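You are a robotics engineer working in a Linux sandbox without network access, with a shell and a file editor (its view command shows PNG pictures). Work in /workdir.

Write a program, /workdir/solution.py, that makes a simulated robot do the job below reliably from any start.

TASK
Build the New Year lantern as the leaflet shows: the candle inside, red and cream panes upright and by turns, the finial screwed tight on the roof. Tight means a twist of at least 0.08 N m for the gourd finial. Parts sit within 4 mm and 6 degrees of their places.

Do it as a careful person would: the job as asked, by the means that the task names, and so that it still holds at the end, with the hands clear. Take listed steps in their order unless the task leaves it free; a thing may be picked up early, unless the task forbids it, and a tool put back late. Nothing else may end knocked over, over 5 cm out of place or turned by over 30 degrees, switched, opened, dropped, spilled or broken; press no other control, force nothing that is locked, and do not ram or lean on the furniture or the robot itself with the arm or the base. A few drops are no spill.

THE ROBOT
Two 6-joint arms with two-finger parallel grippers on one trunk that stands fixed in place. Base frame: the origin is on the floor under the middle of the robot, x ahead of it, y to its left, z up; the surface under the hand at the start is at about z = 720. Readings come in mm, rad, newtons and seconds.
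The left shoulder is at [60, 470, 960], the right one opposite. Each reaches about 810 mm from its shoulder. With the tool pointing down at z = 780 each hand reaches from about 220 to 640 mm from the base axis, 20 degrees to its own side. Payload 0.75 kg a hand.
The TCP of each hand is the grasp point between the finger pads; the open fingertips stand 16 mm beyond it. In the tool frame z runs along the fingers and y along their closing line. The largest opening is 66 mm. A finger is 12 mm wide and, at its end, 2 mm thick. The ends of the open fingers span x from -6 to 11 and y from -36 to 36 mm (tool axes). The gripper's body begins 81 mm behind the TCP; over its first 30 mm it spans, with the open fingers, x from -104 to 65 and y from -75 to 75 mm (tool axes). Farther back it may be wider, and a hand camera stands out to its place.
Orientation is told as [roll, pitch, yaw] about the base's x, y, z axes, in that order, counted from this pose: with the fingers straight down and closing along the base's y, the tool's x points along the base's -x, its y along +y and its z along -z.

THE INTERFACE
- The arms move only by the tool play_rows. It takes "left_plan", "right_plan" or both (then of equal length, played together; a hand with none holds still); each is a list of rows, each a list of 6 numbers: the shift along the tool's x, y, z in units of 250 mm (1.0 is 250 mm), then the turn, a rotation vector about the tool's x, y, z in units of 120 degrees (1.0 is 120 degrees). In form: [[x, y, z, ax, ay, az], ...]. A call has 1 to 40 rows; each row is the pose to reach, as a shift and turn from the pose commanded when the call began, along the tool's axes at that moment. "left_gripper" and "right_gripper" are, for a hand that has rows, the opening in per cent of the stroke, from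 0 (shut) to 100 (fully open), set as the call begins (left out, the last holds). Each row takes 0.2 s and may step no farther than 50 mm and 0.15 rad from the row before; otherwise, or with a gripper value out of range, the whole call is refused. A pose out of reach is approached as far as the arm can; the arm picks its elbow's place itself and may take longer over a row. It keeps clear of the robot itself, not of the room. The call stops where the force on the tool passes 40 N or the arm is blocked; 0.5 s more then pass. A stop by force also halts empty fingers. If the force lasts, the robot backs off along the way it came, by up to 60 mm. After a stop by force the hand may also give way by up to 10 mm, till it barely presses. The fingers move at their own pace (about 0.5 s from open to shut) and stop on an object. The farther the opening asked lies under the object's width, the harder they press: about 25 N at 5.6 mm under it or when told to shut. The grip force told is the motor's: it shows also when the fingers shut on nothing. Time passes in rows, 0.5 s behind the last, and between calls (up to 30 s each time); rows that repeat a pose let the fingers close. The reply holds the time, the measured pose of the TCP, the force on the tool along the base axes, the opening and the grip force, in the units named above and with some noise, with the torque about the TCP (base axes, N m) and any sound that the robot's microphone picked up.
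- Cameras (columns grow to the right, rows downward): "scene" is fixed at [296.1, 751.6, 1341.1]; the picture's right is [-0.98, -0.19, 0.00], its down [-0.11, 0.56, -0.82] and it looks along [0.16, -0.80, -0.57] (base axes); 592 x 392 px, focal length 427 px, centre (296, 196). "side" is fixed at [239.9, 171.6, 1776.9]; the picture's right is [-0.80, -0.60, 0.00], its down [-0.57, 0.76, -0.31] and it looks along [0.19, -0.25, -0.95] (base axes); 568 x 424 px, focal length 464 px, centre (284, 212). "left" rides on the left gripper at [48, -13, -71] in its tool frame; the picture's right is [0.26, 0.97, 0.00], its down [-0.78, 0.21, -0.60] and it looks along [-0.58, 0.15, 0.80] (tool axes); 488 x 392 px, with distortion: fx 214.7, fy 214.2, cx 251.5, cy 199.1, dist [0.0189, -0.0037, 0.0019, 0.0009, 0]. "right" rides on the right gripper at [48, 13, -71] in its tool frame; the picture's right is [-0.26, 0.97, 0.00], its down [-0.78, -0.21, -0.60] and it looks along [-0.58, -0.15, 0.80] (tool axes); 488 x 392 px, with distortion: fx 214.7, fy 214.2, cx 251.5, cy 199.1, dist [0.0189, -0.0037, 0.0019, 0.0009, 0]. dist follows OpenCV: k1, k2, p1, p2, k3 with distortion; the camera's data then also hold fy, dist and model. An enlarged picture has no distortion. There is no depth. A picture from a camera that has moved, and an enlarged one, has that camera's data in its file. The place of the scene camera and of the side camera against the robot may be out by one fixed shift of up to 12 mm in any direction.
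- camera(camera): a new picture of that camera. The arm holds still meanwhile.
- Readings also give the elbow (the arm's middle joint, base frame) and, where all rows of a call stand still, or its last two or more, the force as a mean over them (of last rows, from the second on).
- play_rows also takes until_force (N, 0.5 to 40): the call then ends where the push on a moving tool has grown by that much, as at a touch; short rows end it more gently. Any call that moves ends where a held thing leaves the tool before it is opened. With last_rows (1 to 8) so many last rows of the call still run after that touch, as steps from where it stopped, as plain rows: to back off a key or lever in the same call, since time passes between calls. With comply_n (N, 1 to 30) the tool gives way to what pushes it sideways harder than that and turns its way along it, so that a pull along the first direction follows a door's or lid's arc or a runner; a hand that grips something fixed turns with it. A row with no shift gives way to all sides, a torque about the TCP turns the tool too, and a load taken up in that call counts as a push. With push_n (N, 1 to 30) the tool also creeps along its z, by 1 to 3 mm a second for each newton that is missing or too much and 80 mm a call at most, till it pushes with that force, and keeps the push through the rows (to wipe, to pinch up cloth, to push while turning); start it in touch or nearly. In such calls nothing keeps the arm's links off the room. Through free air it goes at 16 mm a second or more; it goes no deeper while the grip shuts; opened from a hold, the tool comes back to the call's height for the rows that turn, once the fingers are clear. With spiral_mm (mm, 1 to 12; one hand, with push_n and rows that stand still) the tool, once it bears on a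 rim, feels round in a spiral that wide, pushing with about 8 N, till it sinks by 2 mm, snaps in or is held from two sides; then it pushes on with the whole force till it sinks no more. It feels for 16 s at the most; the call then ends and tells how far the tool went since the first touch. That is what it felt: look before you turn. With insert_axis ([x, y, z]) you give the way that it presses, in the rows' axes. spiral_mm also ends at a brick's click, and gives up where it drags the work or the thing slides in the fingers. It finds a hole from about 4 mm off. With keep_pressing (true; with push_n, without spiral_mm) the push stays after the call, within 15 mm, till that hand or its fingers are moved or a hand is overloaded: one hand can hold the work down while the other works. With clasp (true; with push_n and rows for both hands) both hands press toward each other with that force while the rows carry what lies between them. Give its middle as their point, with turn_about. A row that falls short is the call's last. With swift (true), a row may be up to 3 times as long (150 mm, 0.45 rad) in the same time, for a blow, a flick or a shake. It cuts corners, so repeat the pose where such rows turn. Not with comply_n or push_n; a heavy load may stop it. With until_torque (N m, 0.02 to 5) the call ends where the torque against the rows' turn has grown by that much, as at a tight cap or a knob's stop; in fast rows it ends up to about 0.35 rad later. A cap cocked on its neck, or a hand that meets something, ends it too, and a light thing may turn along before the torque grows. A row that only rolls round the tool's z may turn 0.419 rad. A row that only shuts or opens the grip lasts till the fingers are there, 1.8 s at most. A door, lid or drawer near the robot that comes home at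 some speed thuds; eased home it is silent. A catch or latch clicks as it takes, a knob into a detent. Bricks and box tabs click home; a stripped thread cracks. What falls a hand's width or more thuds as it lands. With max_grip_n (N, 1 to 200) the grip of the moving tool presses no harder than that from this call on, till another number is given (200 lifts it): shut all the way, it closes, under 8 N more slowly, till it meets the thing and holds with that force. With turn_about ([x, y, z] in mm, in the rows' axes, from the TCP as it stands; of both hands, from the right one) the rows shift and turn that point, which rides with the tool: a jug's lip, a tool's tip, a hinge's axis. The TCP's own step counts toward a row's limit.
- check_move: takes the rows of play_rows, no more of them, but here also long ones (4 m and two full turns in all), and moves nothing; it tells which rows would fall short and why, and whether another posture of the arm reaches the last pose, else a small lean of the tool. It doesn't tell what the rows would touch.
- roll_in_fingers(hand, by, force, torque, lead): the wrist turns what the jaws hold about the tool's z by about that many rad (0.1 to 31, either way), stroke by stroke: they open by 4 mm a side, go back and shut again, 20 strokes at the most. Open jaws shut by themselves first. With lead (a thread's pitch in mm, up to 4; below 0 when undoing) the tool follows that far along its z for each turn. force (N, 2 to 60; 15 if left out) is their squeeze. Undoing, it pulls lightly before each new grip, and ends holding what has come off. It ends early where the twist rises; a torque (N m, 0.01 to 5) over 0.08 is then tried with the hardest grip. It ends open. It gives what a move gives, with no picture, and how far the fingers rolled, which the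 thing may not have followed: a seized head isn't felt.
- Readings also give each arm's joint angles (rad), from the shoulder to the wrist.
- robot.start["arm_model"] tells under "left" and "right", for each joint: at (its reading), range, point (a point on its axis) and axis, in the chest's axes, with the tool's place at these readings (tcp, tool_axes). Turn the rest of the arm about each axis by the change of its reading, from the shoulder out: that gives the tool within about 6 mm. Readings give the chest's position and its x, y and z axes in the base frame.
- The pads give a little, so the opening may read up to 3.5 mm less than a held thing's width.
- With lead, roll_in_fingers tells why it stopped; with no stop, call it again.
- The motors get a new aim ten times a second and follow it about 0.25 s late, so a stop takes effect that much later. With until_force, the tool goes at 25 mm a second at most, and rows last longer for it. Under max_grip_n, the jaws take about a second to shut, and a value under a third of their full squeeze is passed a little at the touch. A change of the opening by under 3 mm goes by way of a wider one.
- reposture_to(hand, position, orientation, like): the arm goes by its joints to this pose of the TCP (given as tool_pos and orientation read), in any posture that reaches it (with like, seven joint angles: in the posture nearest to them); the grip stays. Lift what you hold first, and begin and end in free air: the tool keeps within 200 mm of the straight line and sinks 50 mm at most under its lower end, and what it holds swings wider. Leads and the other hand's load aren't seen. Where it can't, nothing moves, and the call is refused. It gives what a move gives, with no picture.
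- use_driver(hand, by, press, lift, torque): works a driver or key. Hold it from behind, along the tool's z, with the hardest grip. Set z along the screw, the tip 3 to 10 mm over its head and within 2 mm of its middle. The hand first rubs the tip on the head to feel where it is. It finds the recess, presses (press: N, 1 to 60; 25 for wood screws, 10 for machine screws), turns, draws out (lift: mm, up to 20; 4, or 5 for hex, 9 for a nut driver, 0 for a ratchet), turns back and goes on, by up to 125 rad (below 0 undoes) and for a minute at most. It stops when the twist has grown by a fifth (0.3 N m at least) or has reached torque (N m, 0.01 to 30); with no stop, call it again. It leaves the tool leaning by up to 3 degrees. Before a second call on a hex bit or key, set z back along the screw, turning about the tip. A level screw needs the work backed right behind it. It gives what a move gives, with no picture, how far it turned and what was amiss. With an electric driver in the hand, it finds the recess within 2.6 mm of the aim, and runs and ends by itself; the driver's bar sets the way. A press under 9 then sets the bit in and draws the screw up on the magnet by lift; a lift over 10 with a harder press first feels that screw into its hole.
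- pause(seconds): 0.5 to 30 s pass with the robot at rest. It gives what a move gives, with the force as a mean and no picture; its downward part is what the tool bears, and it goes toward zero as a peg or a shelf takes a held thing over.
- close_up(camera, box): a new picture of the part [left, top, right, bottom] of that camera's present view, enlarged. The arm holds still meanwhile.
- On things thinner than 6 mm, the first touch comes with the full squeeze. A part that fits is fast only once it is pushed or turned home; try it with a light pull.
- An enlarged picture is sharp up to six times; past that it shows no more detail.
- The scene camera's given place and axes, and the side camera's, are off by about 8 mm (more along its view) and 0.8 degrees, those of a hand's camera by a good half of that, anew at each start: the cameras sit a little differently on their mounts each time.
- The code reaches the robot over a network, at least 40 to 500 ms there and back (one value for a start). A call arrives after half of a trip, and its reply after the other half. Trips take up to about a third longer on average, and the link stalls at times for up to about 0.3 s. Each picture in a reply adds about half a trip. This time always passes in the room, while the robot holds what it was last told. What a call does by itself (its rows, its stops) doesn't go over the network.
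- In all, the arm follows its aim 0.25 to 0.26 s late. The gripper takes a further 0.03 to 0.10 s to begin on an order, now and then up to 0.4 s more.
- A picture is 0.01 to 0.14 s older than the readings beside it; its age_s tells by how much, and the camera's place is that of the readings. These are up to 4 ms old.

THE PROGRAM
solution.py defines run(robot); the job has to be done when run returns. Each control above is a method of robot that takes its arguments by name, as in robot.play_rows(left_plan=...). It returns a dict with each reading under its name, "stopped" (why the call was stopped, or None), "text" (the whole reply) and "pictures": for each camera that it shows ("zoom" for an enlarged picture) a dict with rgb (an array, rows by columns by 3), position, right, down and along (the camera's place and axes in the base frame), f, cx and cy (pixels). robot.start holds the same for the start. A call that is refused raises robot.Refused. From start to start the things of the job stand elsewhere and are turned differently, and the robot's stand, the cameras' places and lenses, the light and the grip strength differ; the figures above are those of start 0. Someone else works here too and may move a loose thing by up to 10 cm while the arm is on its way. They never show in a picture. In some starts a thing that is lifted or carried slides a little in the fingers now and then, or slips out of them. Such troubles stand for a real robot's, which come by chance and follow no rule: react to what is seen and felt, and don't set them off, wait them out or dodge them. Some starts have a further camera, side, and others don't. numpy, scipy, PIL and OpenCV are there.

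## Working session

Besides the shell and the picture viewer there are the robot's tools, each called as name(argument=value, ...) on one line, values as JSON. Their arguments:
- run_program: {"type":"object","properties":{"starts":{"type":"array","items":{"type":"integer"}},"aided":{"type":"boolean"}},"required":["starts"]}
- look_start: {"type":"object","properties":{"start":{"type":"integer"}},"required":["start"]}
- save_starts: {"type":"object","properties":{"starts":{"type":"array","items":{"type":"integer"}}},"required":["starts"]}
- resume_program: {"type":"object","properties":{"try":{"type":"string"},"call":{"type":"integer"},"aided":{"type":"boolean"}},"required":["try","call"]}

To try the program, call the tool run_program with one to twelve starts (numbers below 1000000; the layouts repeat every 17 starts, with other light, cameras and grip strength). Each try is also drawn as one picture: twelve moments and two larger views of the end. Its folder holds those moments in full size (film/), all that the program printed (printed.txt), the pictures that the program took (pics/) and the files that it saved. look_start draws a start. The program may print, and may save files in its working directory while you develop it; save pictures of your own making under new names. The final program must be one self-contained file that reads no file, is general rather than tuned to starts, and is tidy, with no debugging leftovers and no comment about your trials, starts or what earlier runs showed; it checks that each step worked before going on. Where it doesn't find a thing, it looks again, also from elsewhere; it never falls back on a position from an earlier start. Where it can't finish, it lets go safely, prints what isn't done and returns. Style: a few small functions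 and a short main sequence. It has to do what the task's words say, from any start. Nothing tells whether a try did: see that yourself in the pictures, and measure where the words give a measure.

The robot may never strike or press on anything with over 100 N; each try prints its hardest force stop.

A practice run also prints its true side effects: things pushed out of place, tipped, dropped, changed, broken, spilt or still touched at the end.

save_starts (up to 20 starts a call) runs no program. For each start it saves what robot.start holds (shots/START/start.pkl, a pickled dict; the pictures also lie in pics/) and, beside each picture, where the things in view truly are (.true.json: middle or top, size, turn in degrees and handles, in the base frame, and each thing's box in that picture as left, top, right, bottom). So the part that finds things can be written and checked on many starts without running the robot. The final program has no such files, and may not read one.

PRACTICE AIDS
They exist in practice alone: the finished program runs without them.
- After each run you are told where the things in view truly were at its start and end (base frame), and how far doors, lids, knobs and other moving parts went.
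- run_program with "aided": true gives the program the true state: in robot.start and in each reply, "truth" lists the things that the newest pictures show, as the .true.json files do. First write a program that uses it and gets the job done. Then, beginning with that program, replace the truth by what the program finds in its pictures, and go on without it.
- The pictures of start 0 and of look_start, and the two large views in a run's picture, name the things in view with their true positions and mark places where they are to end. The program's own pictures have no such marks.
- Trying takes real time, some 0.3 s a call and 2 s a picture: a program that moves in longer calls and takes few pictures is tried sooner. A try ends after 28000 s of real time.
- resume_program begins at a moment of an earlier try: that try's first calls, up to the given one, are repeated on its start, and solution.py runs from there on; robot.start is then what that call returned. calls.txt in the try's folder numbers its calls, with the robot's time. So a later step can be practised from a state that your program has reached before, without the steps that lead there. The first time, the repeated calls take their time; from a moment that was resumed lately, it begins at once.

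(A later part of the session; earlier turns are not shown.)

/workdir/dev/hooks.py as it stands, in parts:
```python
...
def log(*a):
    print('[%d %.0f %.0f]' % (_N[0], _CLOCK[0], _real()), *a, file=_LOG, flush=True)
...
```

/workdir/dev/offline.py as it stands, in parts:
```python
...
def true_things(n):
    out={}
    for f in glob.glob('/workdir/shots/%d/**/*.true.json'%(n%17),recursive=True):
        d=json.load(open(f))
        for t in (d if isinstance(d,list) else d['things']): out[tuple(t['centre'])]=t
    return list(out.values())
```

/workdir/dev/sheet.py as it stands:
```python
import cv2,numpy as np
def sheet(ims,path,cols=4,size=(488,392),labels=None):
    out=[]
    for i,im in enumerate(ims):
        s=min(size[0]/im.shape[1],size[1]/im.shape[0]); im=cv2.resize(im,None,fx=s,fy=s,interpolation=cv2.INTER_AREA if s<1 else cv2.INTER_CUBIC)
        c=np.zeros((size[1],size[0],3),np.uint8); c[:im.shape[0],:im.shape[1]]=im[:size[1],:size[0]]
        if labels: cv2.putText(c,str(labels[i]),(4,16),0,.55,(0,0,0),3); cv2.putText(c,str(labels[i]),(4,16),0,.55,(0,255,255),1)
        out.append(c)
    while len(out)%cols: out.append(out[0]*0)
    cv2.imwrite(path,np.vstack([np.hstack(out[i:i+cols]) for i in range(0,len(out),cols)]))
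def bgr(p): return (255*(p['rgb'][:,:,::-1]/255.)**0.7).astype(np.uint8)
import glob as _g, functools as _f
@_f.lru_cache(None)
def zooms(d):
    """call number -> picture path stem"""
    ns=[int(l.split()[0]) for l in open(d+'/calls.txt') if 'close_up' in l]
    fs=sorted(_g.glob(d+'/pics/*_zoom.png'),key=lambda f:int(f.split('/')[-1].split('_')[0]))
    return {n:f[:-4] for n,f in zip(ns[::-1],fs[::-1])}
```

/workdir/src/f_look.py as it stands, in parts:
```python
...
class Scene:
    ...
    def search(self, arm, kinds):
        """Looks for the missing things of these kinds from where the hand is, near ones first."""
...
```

```bash
cd /workdir && for n in 5 7 14; do echo == $n; grep -A2 "FITTED.*pane" runs/019_start$n/log.txt | cut -c1-170; done; ls runs/019_start5/pics | tail -5;  ls runs/019_start5/film
```

```text
== 5
[269 517 1116] FITTED red pane9 at [299.93  -7.79 801.1 ] in host [51.77 31.24 19.89] off 1.2 lean 2.0
[269 517 1116]       TRUE red lantern pane [301.0, -9.0, 802.0] yaw -26.0 tilt 2 [740.0, 864.0]
[269 517 1116]       TRUE lantern base [276.0, -62.0, 739.0] yaw 94.0 tilt 0 [720.0, 758.0]
--
[294 567 1223] FITTED red pane8 at [ 307.12 -108.71  802.23] in host [ -0.24 -60.4   20.67] off 0.3 lean 2.0
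[294 567 1223]       TRUE red lantern pane [308.0, -111.0, 802.0] yaw -146.0 tilt 3 [740.0, 864.0]
[294 567 1223]       TRUE lantern base [276.0, -62.0, 739.0] yaw 94.0 tilt 0 [720.0, 758.0]
--
[320 620 1337] FITTED red pane10 at [212.12 -65.41 801.27] in host [-52.59  30.39  19.58] off 0.1 lean 2.2
[320 620 1337]       TRUE red lantern pane [213.0, -64.0, 802.0] yaw -86.0 tilt 2 [740.0, 864.0]
[320 620 1337]       TRUE lantern base [276.0, -62.0, 739.0] yaw 94.0 tilt 0 [720.0, 758.0]
--
[350 673 1457] FITTED cream pane13 at [335.84 -55.68 802.51] in host [ 51.98 -30.04  21.19] off 0.6 lean 1.0
[350 673 1457]       TRUE cream lantern pane [337.0, -58.0, 802.0] yaw -86.0 tilt 1 [740.0, 864.0]
[350 673 1457]       TRUE lantern base [276.0, -62.0, 739.0] yaw 94.0 tilt 0 [720.0, 758.0]
--
[381 731 1591] FITTED cream pane11 at [242.41 -12.69 802.79] in host [-0.4  61.65 21.47] off 1.1 lean 4.1
[381 731 1591]       TRUE cream lantern pane [244.0, -15.0, 802.0] yaw -146.0 tilt 4 [740.0, 864.0]
[381 731 1591]       TRUE lantern base [276.0, -62.0, 739.0] yaw 94.0 tilt 0 [720.0, 758.0]
--
[410 777 1709] FITTED cream pane11 at [242.7  -12.53 802.73] in host [-0.02 61.58 21.44] off 1.0 lean 4.1
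[410 777 1709]       TRUE cream lantern pane [244.0, -15.0, 802.0] yaw -146.0 tilt 4 [740.0, 864.0]
[410 777 1709]       TRUE lantern base [276.0, -62.0, 739.0] yaw 94.0 tilt 0 [720.0, 758.0]
--
[432 813 1805] FITTED cream pane11 at [242.38 -11.84 802.75] in host [ 0.05 61.46 21.41] off 0.8 lean 3.4
[432 813 1805]       TRUE cream lantern pane [244.0, -14.0, 802.0] yaw -146.0 tilt 3 [740.0, 864.0]
[432 813 1805]       TRUE lantern base [276.0, -62.0, 739.0] yaw 94.0 tilt 0 [720.0, 758.0]
--
[456 864 1933] FITTED cream pane12 at [ 246.18 -117.77  802.6 ] in host [-52.16 -29.75  21.11] off 0.7 lean 4.1
[456 864 1933]       TRUE cream lantern pane [247.0, -120.0, 802.0] yaw 154.0 tilt 4 [740.0, 864.0]
[456 864 1933]       TRUE lantern base [276.0, -62.0, 739.0] yaw 94.0 tilt 0 [720.0, 758.0]
--
[529 987 2172] FITTED cream pane12 at [ 247.52 -112.99  802.9 ] in host [-52.96 -30.28  21.29] off 0.5 lean 1.4
[529 987 2172]       TRUE cream lantern pane [248.0, -114.0, 802.0] yaw -26.0 tilt 1 [740.0, 864.0]
[529 987 2172]       TRUE lantern base [276.0, -62.0, 739.0] yaw 94.0 tilt 0 [720.0, 758.0]
== 7
[287 504 1109] FITTED red pane9 at [305.18  -8.48 801.62] in host [52.87 29.67 20.5 ] off 0.7 lean 0.5
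[287 504 1109]       TRUE red lantern pane [299.0, -11.0, 802.0] yaw -28.0 tilt 0 [740.0, 864.0]
[287 504 1109]       TRUE lantern base [269.0, -64.0, 739.0] yaw -28.0 tilt 0 [720.0, 758.0]
--
[327 566 1273] FITTED red pane8 at [211.36 -65.17 801.78] in host [-52.79  30.47  20.66] off 0.3 lean 3.2
[327 566 1273]       TRUE red lantern pane [205.0, -68.0, 802.0] yaw -88.0 tilt 3 [740.0, 864.0]
[327 566 1273]       TRUE lantern base [269.0, -64.0, 739.0] yaw -28.0 tilt 0 [720.0, 758.0]
--
[354 608 1374] FITTED red pane8 at [218.58 -65.23 801.78] in host [-53.56  30.29  20.7 ] off 1.1 lean 4.0
[354 608 1374]       TRUE red lantern pane [212.0, -68.0, 802.0] yaw -88.0 tilt 4 [740.0, 864.0]
[354 608 1374]       TRUE lantern base [269.0, -64.0, 739.0] yaw -28.0 tilt 0 [720.0, 758.0]
--
[391 660 1499] FITTED red pane8 at [218.15 -65.28 801.74] in host [-53.47  30.11  20.59] off 1.0 lean 3.2
[391 660 1499]       TRUE red lantern pane [212.0, -68.0, 802.0] yaw -88.0 tilt 3 [740.0, 864.0]
[391 660 1499]       TRUE lantern base [269.0, -64.0, 739.0] yaw -28.0 tilt 0 [720.0, 758.0]
--
[418 712 1622] FITTED red pane10 at [ 307.33 -112.82  801.93] in host [ -0.69 -60.59  20.62] off 0.7 lean 0.6
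[418 712 1622]       TRUE red lantern pane [300.0, -115.0, 802.0] yaw -148.0 tilt 1 [740.0, 864.0]
[418 712 1622]       TRUE lantern base [269.0, -64.0, 739.0] yaw -28.0 tilt 0 [720.0, 758.0]
--
[508 815 1942] FITTED cream pane13 at [332.44 -61.2  801.29] in host [ 52.13 -30.38  20.25] off 0.4 lean 3.8
[508 815 1942]       TRUE cream lantern pane [326.0, -64.0, 802.0] yaw -88.0 tilt 4 [740.0, 864.0]
[508 815 1942]       TRUE lantern base [269.0, -64.0, 739.0] yaw -28.0 tilt 0 [720.0, 758.0]
--
[534 852 2004] FITTED cream pane13 at [335.75 -61.13 802.47] in host [ 52.51 -30.32  21.26] off 0.0 lean 0.7
[534 852 2004]       TRUE cream lantern pane [329.0, -65.0, 802.0] yaw -89.0 tilt 1 [740.0, 864.0]
[534 852 2004]       TRUE lantern base [269.0, -65.0, 739.0] yaw -29.0 tilt 0 [720.0, 758.0]
--
[561 901 2089] FITTED cream pane11 at [243.65 -10.52 802.2 ] in host [-0.07 60.75 21.03] off 0.1 lean 0.6
[561 901 2089]       TRUE cream lantern pane [237.0, -13.0, 802.0] yaw -149.0 tilt 1 [740.0, 864.0]
[561 901 2089]       TRUE lantern base [269.0, -65.0, 739.0] yaw -29.0 tilt 0 [720.0, 758.0]
--
[594 955 2235] FITTED cream pane12 at [ 248.73 -116.35  802.25] in host [-52.6  -31.21  20.91] off 0.9 lean 1.2
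[594 955 2235]       TRUE cream lantern pane [242.0, -118.0, 802.0] yaw -29.0 tilt 1 [740.0, 864.0]
[594 955 2235]       TRUE lantern base [269.0, -65.0, 739.0] yaw -29.0 tilt 0 [720.0, 758.0]
== 14
[263 402 946] FITTED red pane9 at [305.62  -5.48 802.07] in host [52.52 29.29 20.61] off 1.0 lean 2.9
[263 402 946]       TRUE red lantern pane [306.0, -9.0, 802.0] yaw -24.0 tilt 3 [740.0, 864.0]
[263 402 946]       TRUE lantern base [279.0, -66.0, 739.0] yaw -144.0 tilt 0 [720.0, 758.0]
--
[287 442 1039] FITTED red pane8 at [ 313.51 -112.57  802.21] in host [ -0.98 -60.09  20.54] off 1.1 lean 0.9
[287 442 1039]       TRUE red lantern pane [313.0, -117.0, 802.0] yaw -144.0 tilt 1 [740.0, 864.0]
[287 442 1039]       TRUE lantern base [279.0, -66.0, 739.0] yaw -144.0 tilt 0 [720.0, 758.0]
--
[310 483 1133] FITTED red pane10 at [218.86 -68.7  802.61] in host [-52.49  30.23  20.97] off 0.1 lean 0.3
[310 483 1133]       TRUE red lantern pane [219.0, -72.0, 802.0] yaw -84.0 tilt 0 [740.0, 864.0]
[310 483 1133]       TRUE lantern base [279.0, -66.0, 739.0] yaw -144.0 tilt 0 [720.0, 758.0]
--
[361 542 1288] FITTED cream pane13 at [339.83 -57.46 802.71] in host [ 52.57 -30.61  21.03] off 0.3 lean 0.6
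[361 542 1288]       TRUE cream lantern pane [340.0, -61.0, 802.0] yaw -84.0 tilt 0 [740.0, 864.0]
[361 542 1288]       TRUE lantern base [279.0, -66.0, 739.0] yaw -144.0 tilt 0 [720.0, 758.0]
--
[386 584 1389] FITTED cream pane11 at [244.72 -12.97 802.43] in host [ 0.72 60.46 20.82] off 0.7 lean 0.2
[386 584 1389]       TRUE cream lantern pane [244.0, -16.0, 802.0] yaw -144.0 tilt 0 [740.0, 864.0]
[386 584 1389]       TRUE lantern base [279.0, -66.0, 739.0] yaw -144.0 tilt 0 [720.0, 758.0]
--
[428 641 1530] FITTED cream pane12 at [ 256.34 -115.81  802.52] in host [-52.44 -31.1   20.84] off 0.8 lean 2.8
[428 641 1530]       TRUE cream lantern pane [256.0, -119.0, 802.0] yaw -24.0 tilt 3 [740.0, 864.0]
[428 641 1530]       TRUE lantern base [279.0, -66.0, 739.0] yaw -144.0 tilt 0 [720.0, 758.0]
719_zoom.png
734_zoom.json
734_zoom.png
735_zoom.json
735_zoom.png
00_0s.png
01_45s.png
02_99s.png
03_147s.png
04_219s.png
05_312s.png
06_478s.png
07_663s.png
08_822s.png
09_961s.png
10_1190s.png
11_1339s.png
```

```bash
cd /workdir && ls runs/019_start5/pics | sed 's/[0-9]\+//' | sort | uniq -c; cat runs/019_start5/printed.txt | head; tail -5 runs/019_start5/calls.txt | cut -c1-250; ls runs | tail -30; cat runs/019_start5/pics/735_zoom.json | cut -c1-600
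```

```text
      1 _left.json
      1 _left.png
      1 _right.json
      1 _right.png
      1 _scene.json
      1 _scene.png
      1 _side.json
      1 _side.png
    311 _zoom.json
    311 _zoom.png
676 1323.2 s close_up
677 1325.2 s play_rows
678 1328.2 s play_rows
679 1333.3 s play_rows
680 1339.0 s play_rows
006_start5
007_start0
008_start13
008_start4
008_start7
009_start7
010_start0
010_start13
010_start5
011_start0
011_start5
012_start0
013_start0
014_start0
015_start0
016_start0
017_start0
018_start0
019_start1
019_start11
019_start13
019_start14
019_start2
019_start3
019_start4
019_start5
019_start6
019_start7
019_start8
019_start9
{"position": [230.7, -39.6, 1041.0], "right": [0.4576, 0.8892, -0.0074], "down": [0.6973, -0.3537, 0.6234], "along": [0.5517, -0.2905, -0.7818], "f": 902.6, "cx": 233.7, "cy": 278.5, "age_s": 0.03}
```

View /workdir/runs/019_start7/film.png

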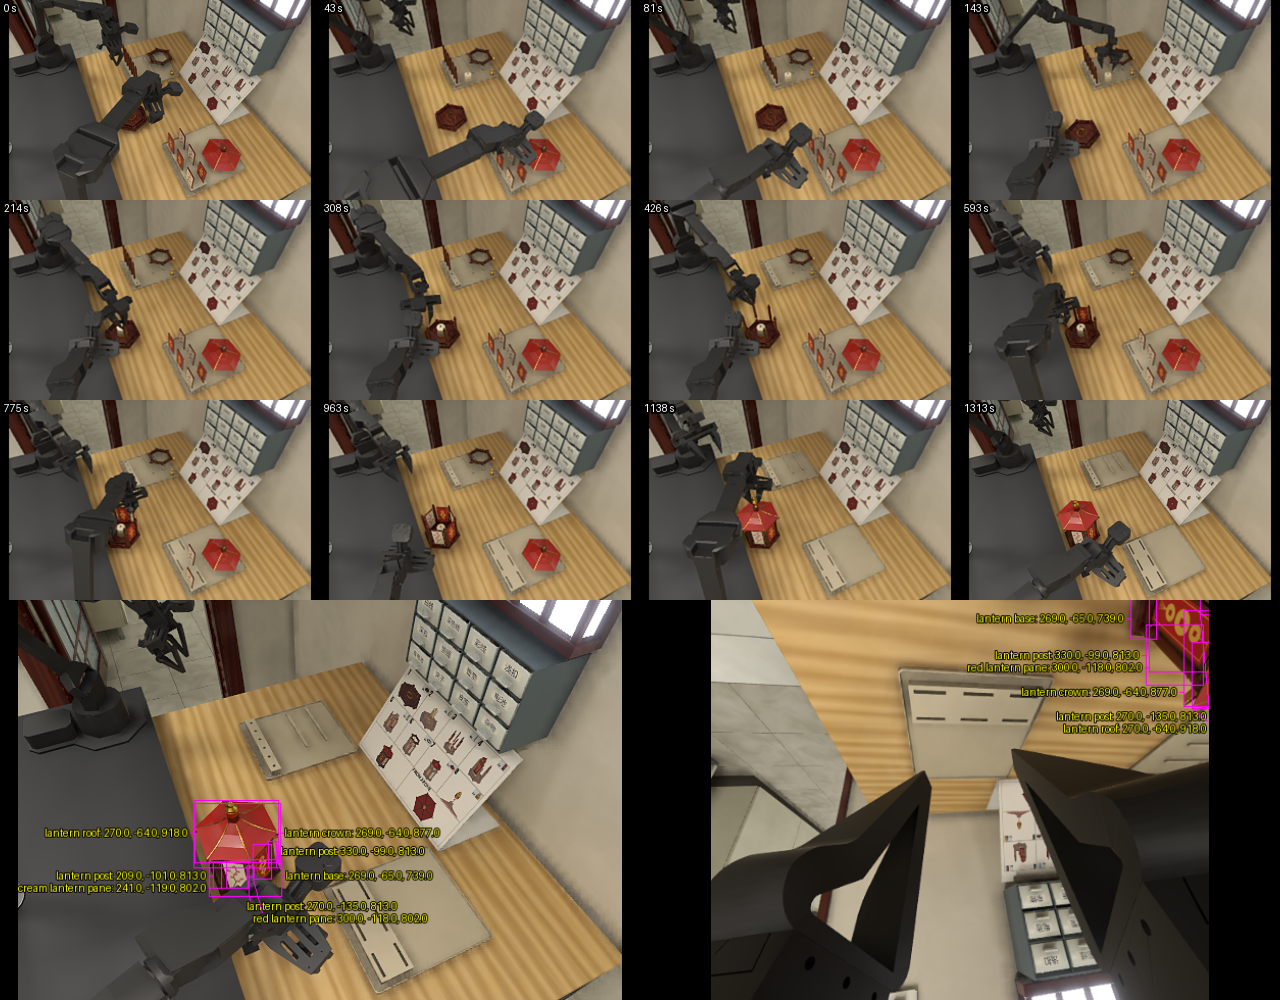

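View /workdir/runs/019_start14/film.png

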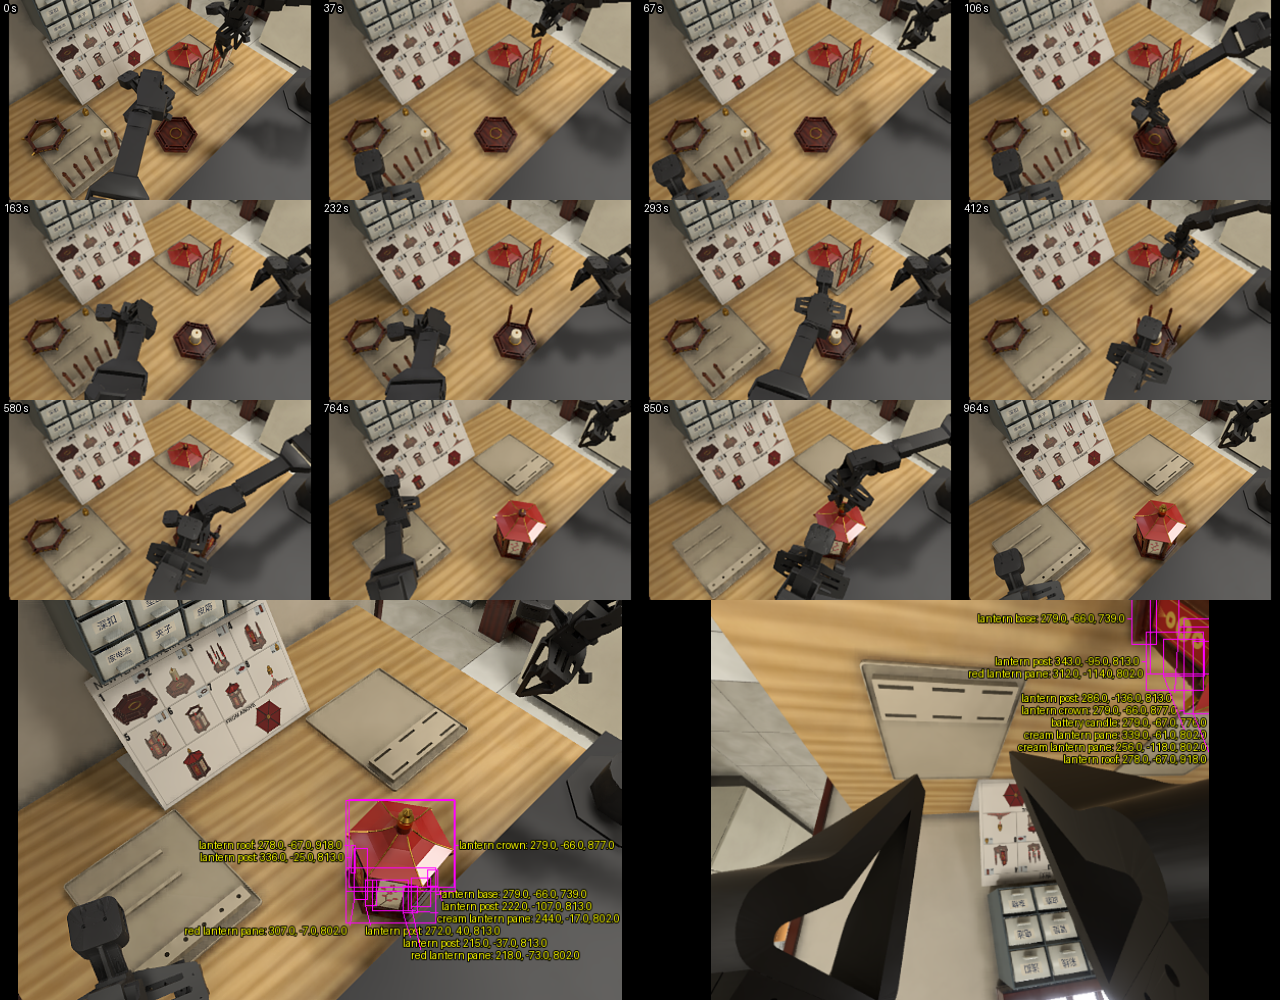

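```bash
cd /workdir && python3 - <<'E'
import glob,re
for f in sorted(glob.glob('runs/019*/log.txt')):
    L=open(f).read().split('\n')
    cur=None
    for i,l in enumerate(L):
        if ' FIT ' in l: cur=l.split(' FIT ')[1]
        if cur and 'pane' in cur:
            if 'plan r' in l: tilt=re.search(r'tilt (\d+)',l).group(1)
            if 'lifted' in l: lif=l.split('True')[-1]
            if 'pressed True' in l: force=l.split('force')[1]
            if 'release at' in l: rel=l.split('release at')[1]; g=L[i+1].split('moved')[-1]
            if '   left ' in l: print(f[9:16],cur[:3],tilt,'rel',rel,'open',g,'=>',l.split('  left')[1].split('middle')[0][5:])
E
python3 - <<'E'
exec(open('/workdir/dev/offline.py').read())
for n in range(17):
    print(n,[(t['tilt'],t['centre'][0]) for t in true_things(n) if 'pane' in t['name']])
E
```

```text
start13 red 12 rel  [-0.8  0.   0.7] [0.1 0.1 0.1] open  [ 0.2 -1.7 -0. ] [ 0.4  0.1 -0.1] =>  [-0.7 -0.1  0.5] [-0.3  2.  -0.1] 
start13 red 0 rel  [-0.3 -0.2  0.6] [-0.1 -0.   0. ] open  [-0.6  0.  -0.1] [ 0.  -0.2 -0. ] =>  [-0.   0.   0.3] [ 0.3 -0.4  0. ] 
start13 red 0 rel  [-0.9  0.9  0.7] [ 0.  -0.1 -0.2] open  [-0.3  0.6  0.2] [-0.3 -0.1 -0.1] =>  [-0.8  0.7  0.2] [-0.6  1.5 -0.2] 
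start13 cre 12 rel  [ 0.  -0.1  1.7] [-0.   0.1  0. ] open  [-0.4  0.  -0.4] [-0.  -0.1 -0.1] =>  [0.2 0.  0.5] [-0.  -0.5  0.1] 
start13 cre 0 rel  [-0.1 -0.9  1. ] [-0.1  0.1 -0. ] open  [-0.1  0.2 -0.1] [ 0.  -0.1 -0. ] =>  [ 0.8 -0.4  0.8] [ 0.1  1.4 -0. ] 
start14 red 0 rel  [-0.2 -0.8  2.6] [-0.1 -0.  -0.2] open  [ 0.1 -0.  -1.6] [-0.2 -0.  -0. ] =>  [-0.5 -0.9  0.6] [ 0.   2.9 -0. ] 
start14 red 0 rel  [-0.2 -1.1  0.8] [0.  0.1 0. ] open  [-0.6 -0.3 -0.1] [ 0.2 -0.1 -0.1] =>  [-0.5 -1.   0.5] [ 0.1  0.9 -0. ] 
start14 red 0 rel  [-0.8 -1.   0.5] [-0.2  0.3  0.1] open  [-0.8 -1.  -0.2] [ 0.4 -0.2 -0. ] =>  [ 0.  -0.1  1. ] [0.3 0.1 0.1] 
start14 cre 0 rel  [0.  0.7 1.4] [ 0.2 -0.1  0.1] open  [ 0.5 -0.2  0.1] [ 0.1  0.1 -0.1] =>  [ 0.2 -0.2  1. ] [0.6 0.1 0.1] 
start14 cre 0 rel  [0.  1.1 1.3] [ 0.2 -0.   0. ] open  [ 1.4 -1.1  1.4] [ 0.1  0.1 -0.1] =>  [0.2 0.7 0.8] [-0.   0.2  0.2] 
start14 cre 0 rel  [ 0.5 -0.2  0.8] [0.1 0.  0. ] open  [ 0.  -0.   0.2] [0.1 0.  0. ] =>  [-0.3 -0.7  0.8] [0.4 2.7 0.2] 
start2/ red 12 rel  [-0.3 -0.3  1.3] [0.2 0.4 0.3] open  [ 0.3 -0.5 -0.2] [ 0.1  0.  -0.1] =>  [-0.2 -0.2  0.8] [ 0.2 -0.4  0. ] 
start3/ red 12 rel  [ 0.6 -0.1  0.7] [-0.2 -0.  -0.3] open  [ 0.  -0.2  0.1] [ 0.1 -0.1 -0.4] =>  [-0.4  0.2  0.2] [ 0.  -0.3  0.1] 
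start3/ red 0 rel  [-0.5  0.7  0.6] [ 0.3 -0.  -0.2] open  [-0.1 -0.1 -0.2] [-0.  0.  0.] =>  [0.5 0.  0. ] [-0.3 -0.8 -0.2] 
start3/ red 0 rel  [-0.2 -0.8  1.3] [-0.   0.2 -0.1] open  [-0.7  0.  -0.2] [ 0.1 -0.1 -0.1] =>  [-0.3 -0.1  0.2] [ 0.2  1.1 -0.1] 
start3/ cre 12 rel  [-0.3 -1.   1.2] [-0.1  0.2  0.1] open  [-0.2  0.2 -0.2] [-0.  0.  0.] =>  [-0.5 -0.3  0.7] [ 0.   1.3 -0.1] 
start3/ cre 0 rel  [-0.3  0.4  1.2] [ 0.1  0.  -0. ] open  [-0.6 -0.3 -0.1] [ 0.1 -0.1  0. ] =>  [0.2 0.6 0.8] [-0.2  0.3  0.1] 
start5/ red 0 rel  [ 0.3 -0.5  2.7] [-0.  -0.2 -0. ] open  [ 0.1 -0.4 -0.2] [ 0.1 -0.  -0. ] =>  [-0.2  1.2 -0.1] [ 1.2 -1.7  0.5] 
start5/ red 0 rel  [ 0.4 -0.8  0.8] [-0.2 -0.1  0.2] open  [-0.8  0.4 -0.1] [-0.1 -0.3  0. ] =>  [-0.2 -0.2  0.7] [ 0.1 -2.   0.3] 
start5/ red 0 rel  [0.6 1.  1.3] [ 0.3 -0.1 -0.1] open  [ 0.1 -0.1  0. ] [ 0.1  0.1 -0. ] =>  [-0.1  0.  -0.4] [ 1.2 -1.9 -0.2] 
start5/ cre 12 rel  [ 0.3 -0.8  1.4] [-0.  -0.1 -0.1] open  [-0.2 -0.2 -0.3] [-0. -0. -0.] =>  [-0.6 -0.   1.2] [-0.2  1.  -0.2] 
start5/ cre 12 rel  [-0.4 -0.3  1.6] [-0.1  0.  -0.1] open  [0.2 0.1 0.1] [0. 0. 0.] => e [-1.  -0.4  1.5] [-0.   4.1  0. ] 
start5/ cre 0 rel  [0.  0.4 2.1] [0.1 0.1 0. ] open  [ 0.   0.3 -0.1] [-0.1  0.1  0.1] => e [-1.  -0.   1.4] [0.  4.1 0. ] 
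start5/ cre 0 rel  [0.1 0.2 1.6] [-0.1 -0.1 -0. ] open  [ 0.2  0.3 -0.1] [-0.1  0.   0. ] =>  [-0.8  0.   1.4] [-0.   3.4  0.1] 
start5/ cre 0 rel  [-0.8  0.2  1.6] [ 0.  0. -0.] open  [0.  0.3 0.1] [-0.1  0.   0. ] => e [-0.6 -0.3  1.1] [-0.3  4.1 -0.1] 
start5/ cre 0 rel  [ 0.5 -0.5  1.4] [ 0.  -0.3 -0.2] open  [-0.  -0.1  0.1] [ 0.1 -0.   0. ] =>  [-0.4  0.3  1.3] [-0.6  1.3  0.2] 
start6/ red 12 rel  [-0.7 -0.3  0.9] [-0.   0.  -0.1] open  [ 0.4 -0.4 -0.4] [ 0.2  0.1 -0.2] =>  [0.2 0.  0.5] [ 0.5 -2.8 -0.3] 
start6/ red 0 rel  [-0.1 -0.9  0.4] [-0.2 -0.   0. ] open  [-0.9  0.1 -0.1] [-0.  -0.3  0. ] =>  [-0.1  0.   0.3] [ 0.3 -0.4  0.2] 
start6/ red 0 rel  [ 0.1 -0.6  1.6] [-0.  0.  0.] open  [ 0.2  0.2 -0.1] [ 0.   0.1 -0. ] =>  [ 0.2 -0.3  0.3] [ 0.2  0.3 -0.1] 
start6/ cre 12 rel  [-0.1 -0.2  0.8] [ 0.1 -0.  -0.2] open  [0. 0. 0.] [ 0.  0. -0.] =>  [-0.1 -0.3  0.7] [-0.1  1.6 -0.1] 
start6/ cre 0 rel  [-0.1  0.1  0.9] [-0.   0.  -0.1] open  [ 0.  -0.4  0. ] [ 0.2 -0.  -0.1] =>  [0.3 0.1 0.8] [ 0.1  0.5 -0.1] 
start6/ cre 0 rel  [-0.2  1.   1.6] [ 0.1 -0.1 -0.1] open  [-0.  -0.  -0.1] [-0. -0. -0.] =>  [ 0.3 -0.1  0.7] [ 0.6  0.  -0. ] 
start7/ red 0 rel  [0.2 0.4 1.4] [-0.1 -0.1 -0. ] open  [ 0.1 -0.3 -0. ] [ 0.1 -0.  -0. ] =>  [ 0.  -0.7  0.5] [ 0.4  0.3 -0. ] 
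start7/ red 0 rel  [-1.   0.3  1.1] [ 0.2  0.1 -0.1] open  [ 0.1 -0.3  0. ] [ 0.1 -0.  -0. ] => e [-0.3 -0.   0.7] [ 0.7 -3.2 -0.2] 
start7/ red 0 rel  [0.  0.3 1.8] [ 0.1 -0.1  0.1] open  [ 0.1 -0.2 -0.1] [ 0.   0.1 -0. ] => e [-0.9 -0.5  0.7] [0.5 3.9 0.1] 
start7/ red 0 rel  [-0.   0.2  1.4] [ 0.  -0.1 -0.2] open  [ 0.  -0.1  0. ] [ 0. -0. -0.] =>  [-0.7 -0.7  0.6] [0.5 3.2 0.2] 
start7/ red 0 rel  [-0.2  0.3  1.2] [0.2 0.1 0.1] open  [-0.3 -0.4 -0.1] [ 0.2 -0.1  0.1] =>  [-0.  -0.7  0.6] [ 0.1 -0.6  0. ] 
start7/ cre 0 rel  [1.2 0.8 1.8] [ 0.3 -0.2 -0.2] open  [0.2 0.2 0.2] [-0.1 -0.1 -0.1] => e [-0.3 -0.2  0.2] [ 1.1 -3.6  0.3] 
start7/ cre 0 rel  [0.9 0.5 1.9] [ 0.  -0.1  0. ] open  [-0.1  0.1 -0.1] [ 0.1 -0.1 -0.1] =>  [ 0.  -0.   1.3] [ 0.1 -0.7  0.1] 
start7/ cre 0 rel  [-0.2  0.4  2. ] [ 0.1 -0.1  0.1] open  [ 0.1  0.1 -0. ] [-0.  0.  0.] =>  [-0.1 -0.1  1. ] [ 0.  -0.6  0. ] 
start7/ cre 0 rel  [0.4 0.1 1.5] [-0.1 -0.3 -0.1] open  [ 0.   0.3 -0.1] [-0.1  0.  -0. ] =>  [-0.5 -0.7  0.9] [0.6 1.  0.1] 
0 [(3, 442.0), (3, 442.0), (3, 442.0), (3, 495.0), (3, 501.0), (3, 495.0)]
1 [(3, 442.0), (3, 442.0), (3, 442.0), (3, 495.0), (3, 495.0), (3, 495.0)]
2 [(3, 442.0), (3, 442.0), (3, 442.0), (3, 495.0), (3, 495.0), (3, 495.0)]
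3 [(3, 442.0), (3, 442.0), (3, 442.0), (3, 495.0), (3, 495.0), (3, 495.0)]
4 [(3, 442.0), (3, 442.0), (3, 442.0), (3, 495.0), (3, 495.0), (3, 495.0)]
5 [(3, 442.0), (3, 442.0), (3, 442.0), (3, 495.0), (3, 495.0), (3, 495.0)]
6 [(3, 442.0), (3, 442.0), (3, 442.0), (3, 495.0), (3, 501.0), (3, 495.0)]
7 [(3, 442.0), (3, 442.0), (3, 442.0), (3, 495.0), (3, 495.0), (3, 495.0)]
8 [(3, 442.0), (3, 442.0), (3, 442.0), (3, 495.0), (3, 495.0), (3, 495.0)]
9 [(3, 442.0), (3, 442.0), (3, 442.0), (3, 495.0), (3, 501.0), (3, 495.0)]
10 [(3, 442.0), (3, 442.0), (3, 442.0), (3, 495.0), (3, 495.0), (3, 495.0)]
11 [(3, 442.0), (3, 442.0), (3, 442.0), (3, 495.0), (3, 501.0), (3, 495.0)]
12 [(3, 442.0), (3, 442.0), (3, 442.0), (3, 495.0), (3, 501.0), (3, 495.0)]
13 [(3, 442.0), (3, 442.0), (3, 442.0), (3, 495.0), (3, 495.0), (3, 495.0)]
14 [(3, 442.0), (3, 442.0), (3, 442.0), (3, 495.0), (3, 501.0), (3, 495.0)]
15 [(3, 442.0), (3, 442.0), (3, 442.0), (3, 495.0), (3, 501.0), (3, 495.0)]
16 [(3, 442.0), (3, 442.0), (3, 442.0), (3, 495.0), (3, 495.0), (3, 495.0)]
```

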